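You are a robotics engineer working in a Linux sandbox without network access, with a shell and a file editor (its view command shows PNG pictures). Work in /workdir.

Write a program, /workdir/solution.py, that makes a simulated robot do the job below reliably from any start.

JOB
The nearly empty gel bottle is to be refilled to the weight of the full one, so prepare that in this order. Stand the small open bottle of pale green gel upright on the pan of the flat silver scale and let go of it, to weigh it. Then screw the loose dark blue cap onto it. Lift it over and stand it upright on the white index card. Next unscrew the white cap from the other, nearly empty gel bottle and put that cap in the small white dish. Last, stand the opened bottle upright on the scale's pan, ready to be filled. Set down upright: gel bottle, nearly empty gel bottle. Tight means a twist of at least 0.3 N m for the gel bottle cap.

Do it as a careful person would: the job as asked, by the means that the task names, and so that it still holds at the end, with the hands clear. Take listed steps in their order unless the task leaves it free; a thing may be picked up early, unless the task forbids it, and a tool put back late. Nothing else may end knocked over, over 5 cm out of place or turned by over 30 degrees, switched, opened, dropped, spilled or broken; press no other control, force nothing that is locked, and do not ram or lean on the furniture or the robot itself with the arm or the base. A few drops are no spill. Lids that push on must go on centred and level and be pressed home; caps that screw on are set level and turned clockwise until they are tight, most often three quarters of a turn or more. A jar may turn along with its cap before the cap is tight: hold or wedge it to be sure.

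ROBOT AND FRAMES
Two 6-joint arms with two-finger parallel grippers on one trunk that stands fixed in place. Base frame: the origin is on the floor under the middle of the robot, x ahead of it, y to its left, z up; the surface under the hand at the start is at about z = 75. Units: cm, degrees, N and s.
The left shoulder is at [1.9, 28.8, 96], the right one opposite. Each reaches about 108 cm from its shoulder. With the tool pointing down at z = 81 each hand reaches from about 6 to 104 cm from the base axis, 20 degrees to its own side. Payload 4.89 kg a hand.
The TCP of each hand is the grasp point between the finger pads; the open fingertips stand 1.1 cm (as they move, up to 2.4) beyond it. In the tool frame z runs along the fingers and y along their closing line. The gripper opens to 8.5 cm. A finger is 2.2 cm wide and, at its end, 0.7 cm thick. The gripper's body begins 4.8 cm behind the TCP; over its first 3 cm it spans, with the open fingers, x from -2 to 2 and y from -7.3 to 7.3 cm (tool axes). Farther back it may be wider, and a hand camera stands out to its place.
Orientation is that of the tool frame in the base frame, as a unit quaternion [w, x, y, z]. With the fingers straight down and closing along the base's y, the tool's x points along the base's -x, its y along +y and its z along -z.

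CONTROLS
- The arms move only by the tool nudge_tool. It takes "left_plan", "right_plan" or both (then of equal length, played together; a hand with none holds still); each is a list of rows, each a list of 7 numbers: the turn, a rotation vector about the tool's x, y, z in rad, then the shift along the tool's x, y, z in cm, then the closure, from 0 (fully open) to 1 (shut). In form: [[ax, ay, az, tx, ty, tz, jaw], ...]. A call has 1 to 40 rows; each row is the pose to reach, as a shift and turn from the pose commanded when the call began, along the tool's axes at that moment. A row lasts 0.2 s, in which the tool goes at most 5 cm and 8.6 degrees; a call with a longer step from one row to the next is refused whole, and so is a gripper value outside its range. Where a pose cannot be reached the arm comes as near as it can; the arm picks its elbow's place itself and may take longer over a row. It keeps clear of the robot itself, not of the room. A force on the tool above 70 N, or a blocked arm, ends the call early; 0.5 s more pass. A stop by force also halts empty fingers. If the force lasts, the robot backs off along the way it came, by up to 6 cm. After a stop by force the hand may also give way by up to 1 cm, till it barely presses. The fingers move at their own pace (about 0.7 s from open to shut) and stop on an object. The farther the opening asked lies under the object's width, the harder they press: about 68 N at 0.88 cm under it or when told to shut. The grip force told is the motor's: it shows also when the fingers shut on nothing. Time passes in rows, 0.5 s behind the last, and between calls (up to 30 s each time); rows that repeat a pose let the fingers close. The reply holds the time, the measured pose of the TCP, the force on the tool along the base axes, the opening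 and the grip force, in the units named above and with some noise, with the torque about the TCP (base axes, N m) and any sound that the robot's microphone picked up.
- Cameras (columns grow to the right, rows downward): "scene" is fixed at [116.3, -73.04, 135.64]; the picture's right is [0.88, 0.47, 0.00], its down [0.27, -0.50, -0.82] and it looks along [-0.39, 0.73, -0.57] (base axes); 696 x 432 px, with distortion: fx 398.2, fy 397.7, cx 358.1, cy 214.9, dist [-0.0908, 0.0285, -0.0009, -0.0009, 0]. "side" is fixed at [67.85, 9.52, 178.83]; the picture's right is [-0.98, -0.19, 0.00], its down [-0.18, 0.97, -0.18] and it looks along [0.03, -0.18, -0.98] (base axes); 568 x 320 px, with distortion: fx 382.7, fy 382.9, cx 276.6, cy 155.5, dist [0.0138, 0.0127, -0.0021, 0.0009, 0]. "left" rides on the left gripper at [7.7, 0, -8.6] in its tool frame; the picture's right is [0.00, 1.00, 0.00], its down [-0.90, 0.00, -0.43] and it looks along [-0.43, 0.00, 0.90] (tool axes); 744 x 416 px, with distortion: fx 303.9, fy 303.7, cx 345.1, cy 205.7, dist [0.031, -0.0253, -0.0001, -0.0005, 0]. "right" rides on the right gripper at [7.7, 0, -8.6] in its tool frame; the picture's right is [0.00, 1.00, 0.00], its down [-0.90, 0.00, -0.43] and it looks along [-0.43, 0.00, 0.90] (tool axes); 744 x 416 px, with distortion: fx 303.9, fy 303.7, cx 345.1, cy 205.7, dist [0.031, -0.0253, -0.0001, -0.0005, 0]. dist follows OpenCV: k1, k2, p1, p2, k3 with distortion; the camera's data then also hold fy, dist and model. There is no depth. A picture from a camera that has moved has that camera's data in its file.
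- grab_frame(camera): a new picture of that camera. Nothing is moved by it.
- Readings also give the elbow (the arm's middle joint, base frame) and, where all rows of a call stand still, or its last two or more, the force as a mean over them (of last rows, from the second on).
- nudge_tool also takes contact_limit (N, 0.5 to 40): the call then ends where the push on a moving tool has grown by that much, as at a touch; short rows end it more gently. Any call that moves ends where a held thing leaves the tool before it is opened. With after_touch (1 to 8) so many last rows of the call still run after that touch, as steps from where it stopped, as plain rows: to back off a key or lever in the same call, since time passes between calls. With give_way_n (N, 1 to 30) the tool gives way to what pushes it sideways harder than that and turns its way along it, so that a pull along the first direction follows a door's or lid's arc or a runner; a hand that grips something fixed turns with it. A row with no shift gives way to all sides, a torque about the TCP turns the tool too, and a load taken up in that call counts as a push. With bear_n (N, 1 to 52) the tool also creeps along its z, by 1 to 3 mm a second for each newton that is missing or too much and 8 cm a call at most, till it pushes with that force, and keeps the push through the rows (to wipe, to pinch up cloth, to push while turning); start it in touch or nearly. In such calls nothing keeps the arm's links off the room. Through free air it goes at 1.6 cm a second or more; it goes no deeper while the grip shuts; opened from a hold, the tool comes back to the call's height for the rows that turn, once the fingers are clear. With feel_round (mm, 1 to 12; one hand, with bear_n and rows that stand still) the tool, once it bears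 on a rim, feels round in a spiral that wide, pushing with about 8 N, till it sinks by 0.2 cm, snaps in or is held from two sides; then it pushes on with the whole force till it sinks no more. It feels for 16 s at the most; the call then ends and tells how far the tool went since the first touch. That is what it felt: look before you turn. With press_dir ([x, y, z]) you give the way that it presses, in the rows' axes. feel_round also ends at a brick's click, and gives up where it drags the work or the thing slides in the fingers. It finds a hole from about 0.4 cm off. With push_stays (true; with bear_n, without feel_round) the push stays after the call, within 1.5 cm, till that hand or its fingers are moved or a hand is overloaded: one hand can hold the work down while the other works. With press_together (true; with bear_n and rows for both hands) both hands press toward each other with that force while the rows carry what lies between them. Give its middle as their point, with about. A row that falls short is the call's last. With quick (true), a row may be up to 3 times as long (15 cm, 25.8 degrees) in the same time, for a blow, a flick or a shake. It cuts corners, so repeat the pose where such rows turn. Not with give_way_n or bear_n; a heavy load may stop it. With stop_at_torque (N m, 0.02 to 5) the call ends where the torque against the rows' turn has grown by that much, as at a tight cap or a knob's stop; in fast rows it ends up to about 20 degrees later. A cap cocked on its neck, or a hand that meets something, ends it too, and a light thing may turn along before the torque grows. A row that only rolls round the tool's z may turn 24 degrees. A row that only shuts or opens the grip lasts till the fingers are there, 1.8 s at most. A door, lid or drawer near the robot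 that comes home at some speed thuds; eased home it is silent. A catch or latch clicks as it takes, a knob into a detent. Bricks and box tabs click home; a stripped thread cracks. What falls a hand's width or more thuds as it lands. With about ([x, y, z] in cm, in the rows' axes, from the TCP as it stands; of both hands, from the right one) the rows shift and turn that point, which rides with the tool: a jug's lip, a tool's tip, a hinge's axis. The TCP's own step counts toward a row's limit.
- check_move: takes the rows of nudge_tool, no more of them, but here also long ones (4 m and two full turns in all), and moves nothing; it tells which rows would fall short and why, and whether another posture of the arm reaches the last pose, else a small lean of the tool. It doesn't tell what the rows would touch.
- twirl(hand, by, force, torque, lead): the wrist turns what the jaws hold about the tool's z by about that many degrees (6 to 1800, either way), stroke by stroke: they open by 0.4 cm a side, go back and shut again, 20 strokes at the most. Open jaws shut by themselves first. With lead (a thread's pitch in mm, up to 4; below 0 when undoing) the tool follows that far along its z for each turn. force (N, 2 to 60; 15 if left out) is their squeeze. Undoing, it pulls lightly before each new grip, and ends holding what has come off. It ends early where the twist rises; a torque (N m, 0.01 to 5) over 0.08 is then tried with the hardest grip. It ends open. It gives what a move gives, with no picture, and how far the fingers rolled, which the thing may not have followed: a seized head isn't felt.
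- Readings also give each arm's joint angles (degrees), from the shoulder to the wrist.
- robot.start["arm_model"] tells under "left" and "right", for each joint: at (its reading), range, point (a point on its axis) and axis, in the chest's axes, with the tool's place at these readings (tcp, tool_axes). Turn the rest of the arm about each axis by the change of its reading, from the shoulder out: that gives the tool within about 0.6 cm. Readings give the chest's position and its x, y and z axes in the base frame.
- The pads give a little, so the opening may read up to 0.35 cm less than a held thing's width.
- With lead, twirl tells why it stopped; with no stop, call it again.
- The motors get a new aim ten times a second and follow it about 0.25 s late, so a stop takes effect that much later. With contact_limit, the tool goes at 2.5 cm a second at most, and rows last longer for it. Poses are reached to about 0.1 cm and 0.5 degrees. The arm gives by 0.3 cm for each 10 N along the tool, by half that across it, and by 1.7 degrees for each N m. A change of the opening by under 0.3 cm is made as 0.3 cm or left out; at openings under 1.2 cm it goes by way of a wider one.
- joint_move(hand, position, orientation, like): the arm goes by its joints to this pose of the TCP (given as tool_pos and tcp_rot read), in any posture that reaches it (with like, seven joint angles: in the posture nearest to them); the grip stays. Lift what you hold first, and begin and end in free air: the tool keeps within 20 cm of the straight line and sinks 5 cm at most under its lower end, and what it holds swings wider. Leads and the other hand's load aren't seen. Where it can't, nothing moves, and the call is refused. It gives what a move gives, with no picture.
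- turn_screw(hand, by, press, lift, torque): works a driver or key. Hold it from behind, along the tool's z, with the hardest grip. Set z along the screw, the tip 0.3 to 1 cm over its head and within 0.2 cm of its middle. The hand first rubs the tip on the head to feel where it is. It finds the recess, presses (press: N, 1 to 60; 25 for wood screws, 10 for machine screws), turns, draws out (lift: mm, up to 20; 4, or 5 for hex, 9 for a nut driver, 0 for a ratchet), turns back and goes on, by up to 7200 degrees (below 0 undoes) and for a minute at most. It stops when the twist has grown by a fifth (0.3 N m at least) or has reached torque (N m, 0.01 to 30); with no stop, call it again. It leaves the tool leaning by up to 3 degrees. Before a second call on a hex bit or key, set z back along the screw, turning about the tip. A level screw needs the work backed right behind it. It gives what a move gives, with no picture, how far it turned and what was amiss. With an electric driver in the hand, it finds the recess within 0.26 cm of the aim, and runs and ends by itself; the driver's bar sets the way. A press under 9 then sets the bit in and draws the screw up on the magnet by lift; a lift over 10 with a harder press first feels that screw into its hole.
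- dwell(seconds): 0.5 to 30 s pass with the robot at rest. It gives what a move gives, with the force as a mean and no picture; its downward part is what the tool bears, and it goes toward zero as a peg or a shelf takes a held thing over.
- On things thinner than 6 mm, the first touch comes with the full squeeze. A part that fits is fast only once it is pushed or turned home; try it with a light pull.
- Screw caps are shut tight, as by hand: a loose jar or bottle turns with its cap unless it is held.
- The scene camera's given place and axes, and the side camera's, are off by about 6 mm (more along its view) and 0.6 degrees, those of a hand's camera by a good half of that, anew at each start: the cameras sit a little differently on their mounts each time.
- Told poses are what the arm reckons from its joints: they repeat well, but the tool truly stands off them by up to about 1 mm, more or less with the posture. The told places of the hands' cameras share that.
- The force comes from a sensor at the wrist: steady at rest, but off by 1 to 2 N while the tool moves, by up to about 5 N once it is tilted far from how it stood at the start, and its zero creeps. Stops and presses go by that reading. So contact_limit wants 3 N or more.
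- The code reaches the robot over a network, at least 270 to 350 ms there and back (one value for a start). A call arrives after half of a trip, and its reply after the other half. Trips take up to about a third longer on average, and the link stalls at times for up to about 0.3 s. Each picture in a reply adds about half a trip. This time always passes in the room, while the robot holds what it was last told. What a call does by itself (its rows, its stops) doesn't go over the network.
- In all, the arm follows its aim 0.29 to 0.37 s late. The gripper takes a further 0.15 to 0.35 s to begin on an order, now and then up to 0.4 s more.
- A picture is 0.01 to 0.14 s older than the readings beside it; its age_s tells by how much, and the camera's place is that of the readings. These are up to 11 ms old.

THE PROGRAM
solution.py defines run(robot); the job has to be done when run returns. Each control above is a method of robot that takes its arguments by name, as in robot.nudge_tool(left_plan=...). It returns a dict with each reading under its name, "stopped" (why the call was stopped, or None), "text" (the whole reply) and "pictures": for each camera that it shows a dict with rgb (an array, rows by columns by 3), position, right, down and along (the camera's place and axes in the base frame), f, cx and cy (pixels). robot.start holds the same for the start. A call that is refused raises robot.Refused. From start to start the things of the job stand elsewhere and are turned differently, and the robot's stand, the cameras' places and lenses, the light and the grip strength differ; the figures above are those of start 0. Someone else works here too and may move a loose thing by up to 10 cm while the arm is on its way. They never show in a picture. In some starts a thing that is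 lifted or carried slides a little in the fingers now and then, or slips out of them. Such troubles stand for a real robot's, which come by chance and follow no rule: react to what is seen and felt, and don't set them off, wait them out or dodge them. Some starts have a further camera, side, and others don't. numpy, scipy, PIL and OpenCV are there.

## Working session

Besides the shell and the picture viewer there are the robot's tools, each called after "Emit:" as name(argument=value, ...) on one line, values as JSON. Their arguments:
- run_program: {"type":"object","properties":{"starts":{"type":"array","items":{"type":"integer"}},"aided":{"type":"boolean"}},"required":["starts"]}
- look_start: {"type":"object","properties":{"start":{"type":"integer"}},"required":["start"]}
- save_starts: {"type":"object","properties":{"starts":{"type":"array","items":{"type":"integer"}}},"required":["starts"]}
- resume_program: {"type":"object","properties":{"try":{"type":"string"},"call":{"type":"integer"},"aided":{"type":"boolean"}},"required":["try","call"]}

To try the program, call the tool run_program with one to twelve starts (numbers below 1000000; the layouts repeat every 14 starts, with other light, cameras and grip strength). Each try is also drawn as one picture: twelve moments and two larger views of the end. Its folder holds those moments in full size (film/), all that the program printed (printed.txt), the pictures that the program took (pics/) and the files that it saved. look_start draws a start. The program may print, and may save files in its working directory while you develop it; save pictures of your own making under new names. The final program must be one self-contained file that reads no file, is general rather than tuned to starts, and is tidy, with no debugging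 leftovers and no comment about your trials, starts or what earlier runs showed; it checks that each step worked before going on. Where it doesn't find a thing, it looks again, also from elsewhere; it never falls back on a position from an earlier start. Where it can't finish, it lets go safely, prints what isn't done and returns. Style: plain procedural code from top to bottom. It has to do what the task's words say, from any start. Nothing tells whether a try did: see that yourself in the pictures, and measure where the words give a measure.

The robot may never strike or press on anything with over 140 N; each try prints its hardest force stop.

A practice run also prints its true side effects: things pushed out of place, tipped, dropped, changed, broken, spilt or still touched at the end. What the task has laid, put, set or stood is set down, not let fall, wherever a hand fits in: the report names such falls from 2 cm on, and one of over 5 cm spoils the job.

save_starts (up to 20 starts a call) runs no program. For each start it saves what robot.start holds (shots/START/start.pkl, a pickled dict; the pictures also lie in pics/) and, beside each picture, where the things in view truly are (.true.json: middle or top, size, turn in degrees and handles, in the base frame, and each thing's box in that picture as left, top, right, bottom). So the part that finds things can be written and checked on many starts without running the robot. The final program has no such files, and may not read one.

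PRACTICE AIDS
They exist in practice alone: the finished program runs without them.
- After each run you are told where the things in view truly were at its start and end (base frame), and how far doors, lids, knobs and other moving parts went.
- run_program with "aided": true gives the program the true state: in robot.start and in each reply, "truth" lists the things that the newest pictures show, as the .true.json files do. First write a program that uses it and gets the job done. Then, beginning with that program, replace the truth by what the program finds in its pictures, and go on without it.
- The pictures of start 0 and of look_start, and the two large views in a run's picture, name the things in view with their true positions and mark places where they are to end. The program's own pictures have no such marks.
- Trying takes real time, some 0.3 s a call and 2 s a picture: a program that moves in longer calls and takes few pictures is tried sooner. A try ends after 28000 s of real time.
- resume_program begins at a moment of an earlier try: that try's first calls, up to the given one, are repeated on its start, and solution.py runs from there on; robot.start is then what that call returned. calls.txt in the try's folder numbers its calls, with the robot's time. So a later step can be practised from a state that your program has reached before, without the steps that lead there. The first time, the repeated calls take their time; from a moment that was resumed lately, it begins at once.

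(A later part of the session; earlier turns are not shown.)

```bash
cd /workdir && cat dev/src/c_see.py dev/src/d_look.py dev/src/c_aided.py dev/src/z_debug.py
```

```text
# ---------------------------------------------------------------- seeing

def ramp(values, low, high):
    return np.clip((values - low) / (high - low), 0, 1)


def project(view, points):
    """The pixels and depths of points in a view."""
    local = (points - view["position"]) @ np.array([view["right"], view["down"], view["along"]]).T
    depth = np.maximum(local[..., 2:], 1.0)
    flat = np.clip(local[..., :2] / depth, -4, 4)
    square = np.minimum((flat ** 2).sum(-1, keepdims=True), 2.2)
    bent = flat * (1 + view["dist"][0] * square + view["dist"][1] * square ** 2)
    return (bent * view["f"] + [view["cx"], view["cy"]]).astype(np.float32), depth[..., 0]


def sample(image, pixels):
    """An image's values at rows of pixels; zero outside the picture."""
    return cv2.remap(image, pixels.astype(np.float32), None, cv2.INTER_LINEAR)


def view_of(picture):
    """Adds to a picture its colours, as lightness, redness and yellowness, and where no hand is in the way.

    The wooden table top serves as the reference for brightness and colour cast.
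    """
    red, green, blue = np.log(cv2.GaussianBlur(picture["rgb"].astype(np.float32), (0, 0), 0.9) + 6).transpose(2, 0, 1)
    colours = np.dstack([green, red - green, green - blue])
    wood = (colours[..., 1] > 0.15) & (colours[..., 2] > 0.3)
    if wood.any():
        colours += WOOD - np.median(colours[wood], 0)
    view = dict(picture, colours=colours, clear=np.ones(green.shape, np.float32))
    for hand in SIDE:
        for corners in solids_of_hand(hand, np.linalg.norm(pose_of(hand)[:3] - view["position"]) < 13):
            blank_out(view["clear"], view, corners)
    return view


def solids_of_hand(hand, own):
    """The corners of solids that enclose a gripper and its load, and the arm if it is not the camera's own."""
    place, axes = measured(hand)
    inner = now[hand + "_gripper_width"] / 2 - 0.3
    tip = FINGER_TIP + 0.3 - 1.2 * (inner / 4) ** 2
    pad = [(x, y, z) for x in (-1.4, 1.4) for y, z in ((inner, tip), (inner + 1.3, tip), (inner, -3), (inner + 2.5, -3))]
    knuckle = [(x, y, z) for x in (-2.2, 2.2) for y, z in ((inner + 0.4, -1.5), (inner + 2.6, -1.5), (1, -6), (8, -6))]
    solids = [place + np.multiply(part, [1, side, 1]) @ axes.T for part in (pad, knuckle) for side in (1, -1)]
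    if hand in held:
        solids.append(solid_of(held[hand][0], np.insert(foot_of_load(hand), 2, pose_of(hand)[3])[None], 0.4)[0])
    if not own:
        centres, radii = balls_of(hand, pose_of(hand)[None], 2 * inner, is_flipped(hand))
        spokes = np.r_[np.eye(3), -np.eye(3)]
        solids += [centre + 1.3 * radius * spokes for centre, radius in zip(centres[0], radii)]
    return solids


def blank_out(mask, view, corners):
    pixels, depth = project(view, corners)
    if depth.mean() > 3:
        cv2.fillConvexPoly(mask, cv2.convexHull(pixels.round().astype(np.int32)), 0)


def ring(length, width, height, corner=None):
    """Points round an ellipse, or round a rectangle with corners of the given radius."""
    spokes = unit(np.arange(20) * 18 + 9).T
    flat = spokes * [length, width] if corner is None else np.sign(spokes) * [length - corner, width - corner] + corner * spokes
    return np.c_[flat, np.full(len(flat), height)]


def solid_of(name, places, grown=0.0, cap_only=False):
    """For each of many places, the corners of a thing that stands there."""
    length, width, height = np.add(SIZE[name], grown)
    cap = [ring(1.15 + grown, 1.15 + grown, z) for z in (CAP_TIGHT, CAP_TIGHT + 2.6 + grown)]
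    if cap_only:
        rings = cap
    elif is_bottle(name):
        rings = [ring(length - 0.1, width - 0.05, 0.1), ring(length, width, SHOULDER)]
        rings += cap[1:] if name in cap_on else [ring(0.8 + grown, 0.8 + grown, SHOULDER + 1.2 + 2 * grown)]
    elif name == DISH:
        rings = [ring(length - 1.3, width - 1.3, 0), ring(length, width, height - 0.1)]
    elif name in (SCALE, CARD):
        rings = [ring(length, width, height, 2.0 if name == SCALE else 0.0)]
    else:
        rings = [ring(length, width, 0), ring(length, width, height - 0.1)]
    points = np.concatenate(rings)
    cos, sin = unit(places[:, 2:3])
    turned = np.stack([cos * points[:, 0] - sin * points[:, 1], sin * points[:, 0] + cos * points[:, 1],
                       0 * cos + points[:, 2]], -1)
    return turned + places[:, None, [0, 1, 3]]


def outline(view, solids, count):
    """Evenly spread pixels round the silhouettes of solids, their outward normals, and the pixels to a cm."""
    pixels, depth = project(view, solids)
    directions = unit(np.arange(0, 360, 15) + 4).astype(np.float32)
    corners = np.take_along_axis(pixels, (pixels @ directions).argmax(1)[..., None], 1)
    edges = np.roll(corners, -1, 1) - corners
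    lengths = np.linalg.norm(edges, axis=-1) + 1e-4
    ends = lengths.cumsum(1)
    along = (np.arange(count) + 0.5) / count * ends[:, -1:]
    edge = np.arange(len(solids))[:, None], (along[..., None] > ends[:, None]).sum(-1)
    tangents = edges[edge] / lengths[edge][..., None]
    points = corners[edge] + edges[edge] - tangents * (ends[edge] - along)[..., None]
    return points, tangents[..., ::-1] * [1, -1], view["f"] / depth.mean(1)[:, None, None]


def likeness(name, colours):
    """How well colours fit a thing, from 0 to 1."""
    light, red, yellow = np.moveaxis(colours, -1, 0)
    if name == BLUE:
        return ramp(yellow, 0.0, -0.2) * ramp(light, 0.1, -0.1)
    if is_bottle(name):
        return ramp(red, 0.24, 0.1) * ramp(light, -1.2, -0.8)
    darkest = {SCALE: -0.5, DISH: -0.3, CARD: 0.0, WHITE: -0.1}[name]
    return ramp(np.hypot(red, 0.6 * yellow), 0.27, 0.14) * ramp(light, darkest - 0.3, darkest)


def contrast(name, inner, rim, outer):
    """How much the colours across an outline speak for a thing's edge, from 0 to 1."""
    weights = np.array([3.0, 7.0, 4.0], np.float32)
    step = np.linalg.norm((inner - outer) * weights, axis=-1)
    if is_bottle(name):
        line = np.linalg.norm((rim - outer) * weights, axis=-1)
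        greener = outer[..., 1] - np.minimum(inner[..., 1], rim[..., 1])
        return 0.5 * ramp(np.maximum(step, line), 0.1, 0.8) + 0.5 * ramp(greener, 0.01, 0.09)
    return ramp(step, 0.1, 1.6) * (0.3 + 0.7 * likeness(name, inner))


def match(name, solids, views, masks, band, count):
    """How well the views show a thing in each of the solids: by its edge, taken so many cm wide, and its colour."""
    edge, seen, colour, filled = np.zeros((4, len(solids)))
    for view, mask in zip(views, masks):
        points, normals, scale = outline(view, solids, count)
        reach = np.maximum(band * scale, 1.5) * normals
        clear = sample(mask, points - reach) * sample(mask, points + reach)
        across = [sample(view["colours"], points + shift * reach) for shift in (-1, 0, 1)]
        edge += (contrast(name, *across) * clear).mean(1)
        seen += clear.mean(1)
        middle = points.mean(1, keepdims=True)
        inside = middle + (points - middle) * np.resize([0.25, 0.55, 0.8], count)[:, None]
        clear = sample(mask, inside)
        colour += (likeness(name, sample(view["colours"], inside)) * clear).mean(1)
        filled += clear.mean(1)
    least = 0.3 + 0.2 * len(views)
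    return edge / np.maximum(seen, least) * (0.3 + 0.7 * colour / np.maximum(filled, least))


def support_at(name, xy):
    """The height on which a thing would stand at each of many places."""
    height = np.full(len(xy), TABLE)
    for other in (CARD, DISH, SCALE):
        if other in things and name not in (CARD, DISH, SCALE):
            height[distance_to(other, np.c_[xy, 0 * height]) == 0] = middle_of(other)[2]
    return height


def rate(name, places, views, masks, band, count):
    places[:, 3] = support_at(name, places[:, :2])
    score = match(name, solid_of(name, places), views, masks, band, count)
    if name in cap_on:
        cap = match(cap_on[name], solid_of(name, places, cap_only=True), views, masks, band, count // 2)
        score = np.sqrt(score * cap)
    return score


def grid_of(*axes):
    return np.stack(np.meshgrid(*axes), -1).reshape(-1, len(axes)).astype(float)


def refine(name, place, views, masks):
    """The best fit near a rough place, and its score."""
    length, width, _ = SIZE[name]
    for step, band in ((0.4, 0.4), (0.2, 0.25), (0.1, 0.18)):
        shifts = step * np.arange(-2, 3)
        turns = [0] if length == width else step * np.arange(-3, 4) * (75 if is_bottle(name) else 10)
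        places = place + grid_of(shifts, shifts, turns, [0])
        scores = rate(name, places, views, masks, band, 48)
        place = places[np.argmax(scores)]
    return scores.max(), place


def candidates(name, views, near=None):
    """The best fits of a thing to the views, with their scores: within 13 cm of near, or anywhere in reach."""
    masks = [view["clear"].copy() for view in views]
    for other, place in things.items():
        if other not in (name, SCALE, CARD) and (other != DISH or name in (SCALE, CARD)):
            for view, mask in zip(views, masks):
                blank_out(mask, view, solid_of(other, place[None], 0.2)[0])
    length, width, _ = SIZE[name]
    step = 1.0 if name in (SCALE, CARD, DISH) else 0.7
    if near is None:
        xy = grid_of(np.arange(40, 112, step), np.arange(-62, 46, step))
    else:
        xy = grid_of(*[np.arange(-13, 13.1, step)] * 2)
        xy = near[:2] + xy[np.linalg.norm(xy, axis=1) < 13]
    places = np.c_[xy, 0 * xy[:, 0], support_at(name, xy)]
    middles = solid_of(name, places, -0.35 * width)[:, ::3]
    seen, fitting = np.zeros((2, len(places)))
    for view, mask in zip(views, masks):
        pixels = project(view, middles)[0]
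        seen += sample(mask, pixels).mean(1)
        fitting += (sample(mask, pixels) * likeness(name, sample(view["colours"], pixels))).mean(1)
    places = places[np.argsort(-fitting / np.maximum(seen, 0.5))[:1500 if near is None else 300]]
    turns = [0] if length == width else np.arange(0, 180, 60 if is_bottle(name) else 12)
    places = (places[:, None] + grid_of([0], [0], turns, [0])).reshape(-1, 4)
    scores = rate(name, places, views, masks, 0.8 * step, 24)
    fits = []
    for _ in range(4):
        best = places[np.argmax(scores)]
        fits.append(refine(name, best, views, masks))
        scores[np.linalg.norm(places[:, :2] - best[:2], axis=1) < 1.6] = -1
    return sorted(fits, key=lambda fit: -fit[0])


def locate(name, views, near=None):
    """The place [x, y, yaw, z] at which the views show a thing, or None."""
    score, place = candidates(name, views, near)[0]
    if name == SCALE:
        place[2] = wrap(place[2], 180)
    return place if score > SURE[name] else None


# ---------------------------------------------------------------- looking

def take_view(hand):
    return view_of(command("grab_frame", camera=hand)["pictures"][hand], hand)


def viewpoint(hand, xy, distance, forward, heading):
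    """A pose in reach whose camera sees a place from as nearly above as can be, so many degrees ahead of it."""
    headings, leans = (grid.ravel() for grid in np.meshgrid(heading + np.arange(-180, 180, 15), (0, 10, 20, 30, 40)))
    poses = np.c_[np.zeros((len(leans), 3)), headings, leans]
    axes = axes_of(poses)
    sight = axes @ [-np.sin(np.radians(forward)), 0, np.cos(np.radians(forward))]
    poses[:, :3] = np.r_[xy[:2], TABLE] - distance * sight - axes @ CAMERA
    poses[:, 2] = np.maximum(poses[:, 2], HOVER)
    usable = in_reach(hand, poses) & (gaps_of(hand, poses, FULL_OPENING).min(1) > 1.5)
    if not usable.any():
        return None
    costs = leans / 5 + np.abs(headings - heading) / 45 + np.abs(arm_layout(hand, poses, False)[1]) / 150
    return poses[np.argmin(np.where(usable, costs, np.inf))]


def survey(names):
    """Searches the table from high up for the named things, from more places as long as one is missing."""
    views = []
    unclamp()
    call_up("right")
    for x, y, heading in ((60, -28, 0), (60, 0, 0), (66, 4, 50), (72, -30, 70), (70, 2, -40), (72, -45, 20)):
        travel("right", np.array([x, y, TABLE + 33, heading, 0.0]), FULL_OPENING)
        views.append(take_view("right"))
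        if len(views) >= 3:
            found = {name: locate(name, views) for name in names}
            if all(place is not None for place in found.values()):
                things.update(found)
                return
    raise Setback("could not find the " + " and the ".join(name for name in names if found[name] is None))


def inspect(hand, name):
    """Measures from close by where a thing stands now; where it is not seen, looks from farther and elsewhere."""
    close = (36, 18) if name in (SCALE, CARD, DISH) else (25, 9)
    for attempt in range(8):
        if attempt == 5:
            survey([name])
        call_up(hand)
        distance, forward = close if attempt in (0, 5) or name in well_known else (40, 18)
        pose = viewpoint(hand, things[name], distance, forward, pose_of(hand)[3] + 75 * bool(attempt) * (-1) ** (attempt // 2))
        well_known.discard(name)
        if pose is not None:
            travel(hand, pose, FULL_OPENING)
            shift = glance(hand, name)
            if shift is not None:
                well_known.add(name)
                if shift < 3 and distance == close[0]:
                    return
    well_known.discard(name)
    raise Setback(f"could not get a good look at the {name}")


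def glance(hand, name, view=None):
    """Looks for a thing from where the hand is and notes its place. Returns how far that changed, or None."""
    place = locate(name, [view or take_view(hand)], things[name])
    if place is None:
        return None
    shift = np.linalg.norm(place[:2] - things[name][:2])
    if shift > 1.5:
        log('MOVED', name, things[name], place)
    if shift > 1.5 or name not in well_known:
        things[name] = place
    return shift


def is_still_there(hand, name, view=None):
    shift = glance(hand, name, view)
    if shift is None or shift > 1.5:
        well_known.discard(name)
    return name in well_known


# ---------------------------------------------------------------- aided stand-in for vision
import json
TRUE = {}
NAMES = {FULL: 'hand gel bottle', EMPTY: 'nearly empty gel bottle', BLUE: 'gel bottle cap', WHITE: 'white gel bottle cap',
         SCALE: 'parts scale', CARD: 'index card', DISH: 'small dish'}
RNG = np.random.default_rng()
BIAS = {h: RNG.normal(0, 0.2, 3) for h in SIDE}


def locate(name, views, near=None, radius=14.0):
    for view in views[::-1]:
        t = view['truth'].get(NAMES[name])
        if t is not None:
            if abs(t.get('tilt', 0)) > 25:
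                log('TILTED', name, t)
                return None
            xy = np.add(t['centre'][:2], (view['axes'] @ BIAS[view['hand']])[:2]) + RNG.normal(0, 0.07, 2)
            yaw = t['yaw'] + (90 if name == SCALE else 0) + RNG.normal(0, 6 if name in (FULL, EMPTY) else 1)
            return np.array([*xy, yaw, t['foot_top_z'][0]])


def is_bare(points, radius):
    w = TRUE.get('large steel washer')
    return np.linalg.norm(points - w['centre'][:2], axis=-1) > radius + 3.5 if w else np.ones(len(points), bool)


def view_of(picture, hand):
    return dict(hand=hand, axes=measured(hand)[1], truth={t['name']: t for t in now.get('truth', [])})




# ---------------------------------------------------------------- development wrapper
import json, traceback
np.set_printoptions(precision=2, suppress=True, linewidth=200)
TRUE = globals().get('TRUE', {})
META = []
LOG, CALLS = open('log.txt', 'w'), open('replies.txt', 'w')
N = [0]
def log(*a):
    print('[%3d %4.0f]' % (N[0], now.get('clock', 0)), *a, file=LOG, flush=True)
_print = print
def print(*a, **k):
    _print(*a, **k)
    if 'file' not in k:
        log(*a)
_command = command
def command(control, **arguments):
    reply = _command(control, **arguments)
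    N[0] += 1
    hand = 'left' if 'left_plan' in arguments or arguments.get('hand') == 'left' or arguments.get('camera') == 'left' else 'right'
    print(N[0], control, '%.1f' % now['clock'], '>'.join(f.name for f in traceback.extract_stack()[-5:-1]), hand, pose_of(hand), 'w', now[hand + '_gripper_width'], 'g', now[hand + '_grasp_force'],
          'F', now[hand + '_wrist_force'], 'T', now[hand + '_wrist_torque'], reply.get('stopped') or '', file=CALLS, flush=True)
    for t in reply.get('truth', []):
        old = TRUE.get(t['name'])
        mine = {v: k for k, v in globals().get('NAMES', {}).items()}.get(t['name'])
        if control == 'grab_frame' and 'centre' in t and old and np.linalg.norm(np.subtract(old['centre'], t['centre'])) > 0.5:
            if mine in things and np.linalg.norm(things[mine][:2] - t['centre'][:2]) > 1.0:
                log('TRUTH CHANGED', t['name'], old['centre'], t['centre'], t.get('tilt'), 'hands', pose_of('left'), pose_of('right'))
        for h in held:
            if control == 'grab_frame' and held[h][0] == mine:
                log('load', mine, 'off', np.r_[t['centre'][:2], t['foot_top_z'][0]] - foot_of_load(h), 'tilt', t.get('tilt'))
        TRUE[t['name']] = t
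    if reply.get('stopped') and 'as much as was asked' not in reply['stopped']:
        log('STOP', control, reply['stopped'])
    for line in reply['text'].split('\n'):
        if 'sound' in line or 'heard' in line:
            log('SOUND', line)
    if control == 'grab_frame':
        cam = arguments['camera']
        META.append(dict(camera=cam, clock=now['clock'], truth={k: v for k, v in TRUE.items()}, fresh=[t['name'] for t in reply.get('truth', [])],
                         poses={h: pose_of(h).tolist() for h in SIDE}, widths={h: now[h + '_gripper_width'] for h in SIDE},
                         joints={h: now[h + '_joint angles'] for h in SIDE},
                         held={h: [v[0], v[1].tolist()] for h, v in held.items()}, cap_on=dict(cap_on),
                         things={k: v.tolist() for k, v in things.items()},
                         stack=[f.name for f in traceback.extract_stack()][-8:]))
    return reply
_locate = locate
def locate(name, views, near=None, *a, **k):
    place = _locate(name, views, near, *a, **k)
    if META:
        META[-1].setdefault('asked', []).append([name, len(views), None if near is None else list(map(float, near)), None if place is None else list(map(float, place))])
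    return place
_run = run
def run(robot):
    for t in robot.start.get('truth', []):
        TRUE[t['name']] = t
    try:
        _run(robot)
    finally:
        json.dump(META, open('meta.json', 'w'))
```

```bash
cd /workdir && cat dev/src/e_job.py
```

```text
# ---------------------------------------------------------------- picking and placing

def is_bottle(name):
    return name in (FULL, EMPTY)


def tip_height_for(name):
    return 4.3 if is_bottle(name) else 0.6


def approach_opening(name):
    return 5.2 if is_bottle(name) else 4.6


def grip_poses(foot, tip_height, headings, lean):
    """Poses that take a thing standing at foot, with the fingers' lowest edge so high above that."""
    sin, cos = np.sin(np.radians(lean)), np.cos(np.radians(lean))
    z = foot[2] + tip_height + FINGER_TIP * cos + FINGER_HALF * sin
    return np.array([np.r_[foot[:2] - 1.4 * sin * unit(heading), z, heading, lean] for heading in headings])


def costs_of(hand, poses, opening, ignore):
    """Less for poses with more room and an easier wrist; infinite for those out of reach or too near other things."""
    hovers = poses.copy()
    hovers[:, 2] = np.maximum(poses[:, 2], HOVER)
    room = gaps_of(hand, poses, opening, ignore, other_arm=hand == "right" and bool(steadied)).min(1)
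    usable = in_reach(hand, poses) & in_reach(hand, hovers) & (room > 0.4)
    return np.where(usable, np.abs(arm_layout(hand, poses, False)[1]) / 150 - np.minimum(room, 2.5), np.inf)


def cheapest(poses, costs):
    return poses[np.argmin(costs)] if np.isfinite(costs.min()) else None


def plan_pick(hand, name, lean):
    x, y, yaw, z = things[name]
    offsets = np.arange(0, 360, 7.5)
    askew = np.abs(wrap(offsets, 180)) * is_bottle(name)
    poses = grip_poses(np.r_[x, y, z], tip_height_for(name), yaw + offsets, lean)
    return cheapest(poses, costs_of(hand, poses, approach_opening(name), (name,)) + askew / 15)


def plan_put(hand, name, pick, foot, yaw_change=None, onto=None):
    """The pose in which a thing taken in the pose pick stands at foot, turned by yaw_change if that is given."""
    turns = np.arange(-180, 180, 7.5)
    costs = np.abs(turns) / 300
    if yaw_change is not None:
        turns = turns + wrap(yaw_change, 7.5)
        costs = costs + np.abs(wrap(turns - yaw_change, 180)) / 4
    poses = grip_poses(foot, tip_height_for(name), pick[3] + turns, pick[4])
    return cheapest(poses, costs + costs_of(hand, poses, 4.8, (name, onto)))


def plan_carry(name, foot, yaw, onto, leans):
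    """The hand that takes a thing to foot with the least lean, and its poses at both ends."""
    ends = np.array([things[name][:2], foot[:2]])
    hands = sorted(SIDE, key=lambda hand: np.linalg.norm(ends - link[hand][:2], axis=1).max() - 6 * (hand == "right"))
    for lean in leans:
        for hand in hands:
            pick = plan_pick(hand, name, lean)
            if pick is not None:
                put = plan_put(hand, name, pick, foot, None if yaw is None else yaw - things[name][2], onto)
                if put is not None:
                    return hand, pick, put
    return None


def lower_onto(hand, name, pose, opening):
    """Brings the open fingers down round a thing, unless that has been moved."""
    travel(hand, raised(pose, HOVER), FULL_OPENING)
    if not is_still_there(hand, name):
        raise Setback(f"the {name} is not where it was")
    closure[hand] = 1 - opening / FULL_OPENING
    if creep(hand, pose):
        raise Setback(f"the fingers met something on their way down to the {name}")
    settle(hand, pose)


def take_hold(hand, name, foot):
    """Shuts the fingers on a thing whose foot is at the given place."""
    width = set_jaws(hand, 1.6)
    if not (2.1 < width < (4.0 if is_bottle(name) else 2.5) and now[hand + "_grasp_force"] > 15):
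        raise Setback(f"the fingers did not close on the {name}")
    place, axes = measured(hand)
    held[hand] = name, axes.T @ (foot - place)
    things.pop(name, None)


def pick_up(hand, name, pose):
    lower_onto(hand, name, pose, approach_opening(name))
    take_hold(hand, name, things[name][[0, 1, 3]])
    glide(hand, raised(pose, pose[2] + 1.5))


def set_down(hand, pose, surface, yaw):
    """Lowers what the hand holds till it stands, lets go and rises."""
    name = held[hand][0]
    if not creep(hand, raised(pose, pose[2] - 0.8), limit=3.0, step=0.3):
        raise Setback(f"nothing took the weight of the {name}")
    foot = foot_of_load(hand)
    log('set down', name, foot, 'surface', surface)
    del held[hand]
    set_jaws(hand, now[hand + "_gripper_width"] + (2.2 if is_bottle(name) else 1.0))
    things[name] = np.r_[foot[:2], yaw, surface]
    well_known.add(name)
    rise(hand)


def middle_of(name):
    """Where a thing that is put on the scale's pan, on the card or into the dish has its foot."""
    x, y, yaw, _ = things[name]
    if name == SCALE:
        return np.r_[[x, y] + PAN_SHIFT * unit(yaw), TABLE + SIZE[SCALE][2]]
    return np.r_[x, y, TABLE + (DISH_FLOOR if name == DISH else SIZE[CARD][2])]


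def deliver(hand, pick, put, yaw_before, onto=None):
    """Carries the hand's load to the pose put and sets it down; follows the thing onto if that has moved."""
    name = held[hand][0]
    travel(hand, raised(put, put[2] + (3.5 if onto == DISH else 1.5)))
    if onto is not None and not is_still_there(hand, onto):
        put = plan_put(hand, name, pick, middle_of(onto), None, onto)
        if put is None:
            raise Setback(f"the {onto} is not where it was")
        travel(hand, raised(put, put[2] + (3.5 if onto == DISH else 1.5)))
    set_down(hand, put, TABLE if onto is None else middle_of(onto)[2], yaw_before + put[3] - pick[3])


def carry(name, foot=None, yaw=None, onto=None, leans=(0, 15, 30, 40, 50)):
    """Moves a thing to a place on the table or onto another thing. Returns the hand that did it, or None."""
    unclamp()
    while True:
        plan = plan_carry(name, middle_of(onto) if onto else foot, yaw, onto, leans)
        if plan is None:
            return None
        hand, pick, put = plan
        unsure = [thing for thing in (onto, name) if thing is not None and thing not in well_known]
        if not unsure:
            break
        inspect(hand, unsure[0])
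    log('carry', name, onto, hand, pick, put)
    call_up(hand)
    yaw_before = things[name][2]
    pick_up(hand, name, pick)
    deliver(hand, pick, put, yaw_before, onto)
    return hand


def hold_pose(xy, heading):
    return np.r_[xy[:2] + 0.8 * unit(heading), TABLE + HOLD_HEIGHT, heading, HOLD_LEAN]


def free_spot(name, origin, toward, for_holding=False):
    """A bare place on the table, near the way from origin toward another place, that both hands reach from above.

    Returns the place, and the heading from which the left hand can hold a bottle there.
    """
    grid = np.stack(np.meshgrid(np.arange(45.0, 95), np.arange(-35.0, 36)), -1).reshape(-1, 2)
    grid = grid[(Delaunay(link["outline"]).find_simplex(grid) >= 0) & is_bare(grid, 3.5)]
    points = np.c_[grid, np.full(len(grid), TABLE)]
    allowance = {CARD: -3, SCALE: -1, BLUE: 2 * for_holding}
    room = np.min([distance_to(other, points) - allowance.get(other, 0) for other in things if other != name], 0)
    if steadied:
        centres, radii = balls_of("left", pose_of("left")[None], 2.5, True)
        room = np.minimum(room, (np.linalg.norm(grid[:, None] - centres[0, :, :2], axis=-1) - radii).min(1))
    for hand in SIDE:
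        above = np.c_[grid, np.tile([HOVER + 3, 0, 0], (len(grid), 1))]
        room[arm_layout(hand, above, False)[0] > 0.975] = 0
    way = np.linalg.norm(grid - origin[:2], axis=1) + np.linalg.norm(grid - toward[:2], axis=1)
    best = (np.inf, None, None)
    for heading in (120, 135, 150, 165, 180) if for_holding else (0,):
        costs = np.where(room > 5.0, 0.1 * way - 0.6 * np.minimum(room, 10), np.inf)
        if for_holding:
            poses = np.array([hold_pose(xy, heading) for xy in grid])
            gaps = gaps_of("left", poses, 6.0, (name,), flipped=True, other_arm=False).min(1)
            costs = np.where(in_reach("left", poses, True) & (gaps > 0.8),
                             costs - np.minimum(gaps, 2.5) + abs(heading - 145) / 40, np.inf)
        if costs.min() < best[0]:
            best = costs.min(), points[np.argmin(costs)], heading
    if best[1] is None:
        raise Setback(f"there is no free place for the {name}")
    return best[1:]


def put_aside(hand, toward):
    """Sets the hand's load down on the bare table."""
    name, pose = held[hand][0], pose_of(hand)
    put = plan_put(hand, name, pose, free_spot(name, pose, toward)[0])
    if put is None:
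        raise Setback(f"there is no way to put the {name} down")
    deliver(hand, pose, put, pose[3])


def stands_on(name, onto):
    reach = {SCALE: 4.5, CARD: 2.2, DISH: 2.2}[onto]
    return name in things and np.linalg.norm(things[name][:2] - middle_of(onto)[:2]) < reach


def put_onto(name, onto):
    """Takes a thing to the scale, the card or the dish, by way of the table if one hand cannot do it well."""
    hand = min(SIDE, key=lambda hand: np.linalg.norm(pose_of(hand)[:2] - things[name][:2]))
    if not stands_on(name, onto):
        hand = carry(name, onto=onto, leans=(0,) if is_bottle(name) else (0, 15, 30, 40, 50))
    if hand is None:
        carry(name, free_spot(name, things[name], things[onto])[0])
        hand = carry(name, onto=onto)
    if hand is None:
        raise Setback(f"the {onto} is out of reach")
    for thing in (name, onto):
        inspect(hand, thing)
    if not stands_on(name, onto):
        raise Setback(f"the {name} is not well on the {onto}")


# ---------------------------------------------------------------- working the caps

def top_pose(bottle, tip_height, turn=0):
    x, y, yaw, z = things[bottle]
    poses = grip_poses(np.r_[x, y, z], tip_height, yaw + turn + np.array([0, 180]), 0)
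    return poses[np.argmin(np.abs(arm_layout("right", poses, False)[1] + 45))]


def clamp(bottle):
    """Stands a bottle where there is room, centres it lengthwise with the right hand and holds it with the left."""
    if bottle in steadied:
        return
    spot, heading = free_spot(bottle, things[bottle], things[SCALE], for_holding=True)
    log('spot', spot, heading)
    if carry(bottle, spot, heading) is None:
        raise Setback(f"the {bottle} is out of reach")
    call_up("right")
    if abs(wrap(things[bottle][2] - heading, 180)) > 30:
        raise Setback(f"the {bottle} could not be turned for holding it")
    things[bottle][2] = heading
    pose = top_pose(bottle, tip_height_for(bottle), 90)
    lower_onto("right", bottle, pose, 6.4)
    log('pinch', set_jaws("right", 3.0))
    if not 3.3 < now["right_gripper_width"] < 4.1:
        raise Setback(f"the fingers missed the {bottle}")
    set_jaws("right", 6.4)
    rise("right")
    park("right")
    flip_left_wrist(True)
    lower_onto("left", bottle, hold_pose(things[bottle], heading), 6.0)
    if not 2.2 < set_jaws("left", 1.6) < 3.2:
        raise Setback(f"the left hand did not close on the {bottle}")
    steadied.append(bottle)
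    log('holder', now['left_gripper_width'], now['left_grasp_force'], now['left_wrist_force'])


def plan_crosswise_pick(name):
    """Two poses at right angles in which the right hand can close on a cap."""
    poses = grip_poses(things[name][[0, 1, 3]], tip_height_for(name), np.arange(0, 360, 7.5), 0)
    costs = costs_of("right", poses, approach_opening(name), (name,))
    return cheapest(np.stack([poses, np.roll(poses, 12, 0)], 1), costs + np.roll(costs, 12))


def fetch_blue_cap():
    """Takes the cap in the very middle of the fingers: a crosswise pinch centres it along their width."""
    if BLUE not in well_known:
        inspect("right", BLUE)
    poses = plan_crosswise_pick(BLUE)
    if poses is None:
        raise Setback(f"there is no room round the {BLUE}")
    first, second = sorted(poses, key=lambda pose: abs(wrap(pose[3] - pose_of("right")[3])))
    lower_onto("right", BLUE, first, approach_opening(BLUE))
    if not 2.15 < set_jaws("right", 2.0) < 2.5:
        raise Setback(f"the fingers missed the {BLUE}")
    set_jaws("right", approach_opening(BLUE))
    travel("right", raised(first, first[2] + 3.5))
    travel("right", raised(second, second[2] + 3.5))
    creep("right", second)
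    settle("right", second)
    take_hold("right", BLUE, things[BLUE][[0, 1, 3]])
    glide("right", raised(second, second[2] + 1.5))


def is_round_the_neck():
    """Moves the held cap to both sides: only a cap that sits over the neck is pushed back from both."""
    pose = raised(pose_of("right"), pose_of("right")[2] + 0.2)
    across = np.r_[unit(pose[3] + 90), 0]
    pushes = []
    for shift in (0.3, -0.3, 0):
        play("right", np.array([pose + np.r_[shift * across, 0, 0]] * 3))
        pushes.append(np.array(now["right_wrist_force"]) @ across)
    log('wiggle', np.round(pushes, 1))
    return pushes[1] - pushes[0] > 3.0


def seat_cap(bottle):
    """Lowers the held cap over the neck, feeling round for it if it lands on the rim."""
    x, y, yaw, z = things[bottle]
    pose = top_pose(bottle, CAP_SEATED + tip_height_for(BLUE))
    above = raised(pose, pose[2] + 2.2)
    travel("right", raised(above, above[2] + 1.5))
    for shift in ((0, 0), (0, 0), (0.2, 0), (-0.2, 0), (0, 0.2), (0, -0.2)):
        start = above + np.r_[shift, 0, 0, 0]
        glide("right", start)
        settle("right", start)
        creep("right", raised(start, pose[2] - 0.7), limit=4.0, step=0.2)
        log('cap foot', foot_of_load("right") - [x, y, z])
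        if foot_of_load("right")[2] - z > CAP_SEATED + 0.35:
            command("nudge_tool", right_plan=[[0, 0, 0, 0, 0, 0, closure["right"]]] * 5, bear_n=8, feel_round=6)
            check_load("right")
            log('felt', foot_of_load("right") - [x, y, z], now['stopped'])
        if is_round_the_neck():
            creep("right", raised(pose_of("right"), pose[2] - 0.7), limit=4.0, step=0.1)
            return
        glide("right", raised(pose_of("right"), above[2]))
    raise Setback("the cap does not go over the neck")


def twirl(by, force, torque):
    """Turns the cap between the right fingers. Returns how far they rolled and why they stopped."""
    reply = command("twirl", hand="right", by=by, force=force, torque=torque, lead=3 * float(np.sign(by)))
    closure["right"] = 1 - now["right_gripper_width"] / FULL_OPENING
    log('twirl', by, now['right_tool_pos'], now['right_gripper_width'], {k: v for k, v in reply.items() if k in ('stopped', 'fingers rolled', 'strokes')})
    return reply["fingers rolled"], reply["stopped"] or ""


def reach_for_cap(bottle):
    pose = top_pose(bottle, CAP_TIGHT + tip_height_for(WHITE))
    travel("right", raised(pose, HOVER + 1), 4.2)
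    if creep("right", pose):
        raise Setback(f"the fingers met something on their way down to the cap of the {bottle}")
    settle("right", pose)


def take_cap_off(bottle):
    """Undoes the cap between the right fingers and lifts it from the neck."""
    if "come off" not in twirl(-1100, 30, 2.5)[1]:
        raise Setback(f"the cap did not come off the {bottle}")
    pose = pose_of("right")
    take_hold("right", cap_on[bottle], pose[:3] - [0, 0, FINGER_TIP + tip_height_for(WHITE)])
    del cap_on[bottle]
    glide("right", raised(pose, pose[2] + 3.5))


# ---------------------------------------------------------------- the job

def find_things():
    survey([SCALE, CARD, DISH, BLUE, EMPTY, FULL])
    link["outline"] = np.array([place[:2] for place in things.values()])


def weigh_full_bottle():
    put_onto(FULL, SCALE)
    command("dwell", seconds=1.5)


def screw_on_blue_cap():
    if FULL not in cap_on and plan_crosswise_pick(BLUE) is None:
        carry(BLUE, free_spot(BLUE, things[BLUE], things[BLUE])[0])
    clamp(FULL)
    if FULL in cap_on:
        reach_for_cap(FULL)
        take_cap_off(FULL)
    else:
        fetch_blue_cap()
    seat_cap(FULL)
    cap_on[FULL] = held.pop("right")[0]
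    set_jaws("right", 3.3)
    turned, why = twirl(1000, 15, 0.5)
    if "twist" not in why or turned < 300:
        raise Setback("the cap did not screw down")
    rise("right")


def unscrew_white_cap():
    clamp(EMPTY)
    reach_for_cap(EMPTY)
    take_cap_off(EMPTY)


def put_white_cap_in_dish():
    if "right" in held:
        pose = pose_of("right")
        put = plan_put("right", WHITE, pose, middle_of(DISH), onto=DISH)
        if put is None:
            put_aside("right", things[DISH])
        else:
            deliver("right", pose, put, 0.0, DISH)
    put_onto(WHITE, DISH)


def clear_the_hands():
    unclamp()
    for hand in SIDE:
        park(hand)


def back_off():
    """After a setback: sets loads down, frees the fingers and takes nothing as known."""
    for hand in SIDE:
        if hand in held:
            put_aside(hand, pose_of(hand))
        elif pose_of(hand)[2] < HOVER - 0.5 and not (hand == "left" and steadied):
            set_jaws(hand, max(now[hand + "_gripper_width"], 5.2))
            rise(hand)
    well_known.intersection_update(steadied)


def attempt(step, tries):
    for _ in range(tries):
        try:
            step()
            return True
        except Setback as setback:
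            print(f"Setback: {setback}.")
            if step is not back_off:
                attempt(back_off, 3)
    return False


def run(robot):
    now.update(robot.start)
    link["robot"] = robot
    for hand in SIDE:
        link[hand] = np.add(robot.start["chest position"], robot.start["arm_model"][hand]["point"][0])
        closure[hand] = 0.0
    cap_on[EMPTY] = WHITE
    steps = [("find the things", find_things),
             ("weigh the full bottle", weigh_full_bottle),
             ("screw the blue cap onto it", screw_on_blue_cap),
             ("stand it on the card", lambda: put_onto(FULL, CARD)),
             ("unscrew the white cap", unscrew_white_cap),
             ("put the white cap in the dish", put_white_cap_in_dish),
             ("stand the opened bottle on the scale", lambda: put_onto(EMPTY, SCALE))]
    while steps and attempt(steps[0][1], 6):
        log('DONE', steps[0][0])
        steps.pop(0)
    attempt(clear_the_hands, 3)
    print("Not done: " + "; ".join(words for words, _ in steps) + "." if steps else "The job is done.")
```

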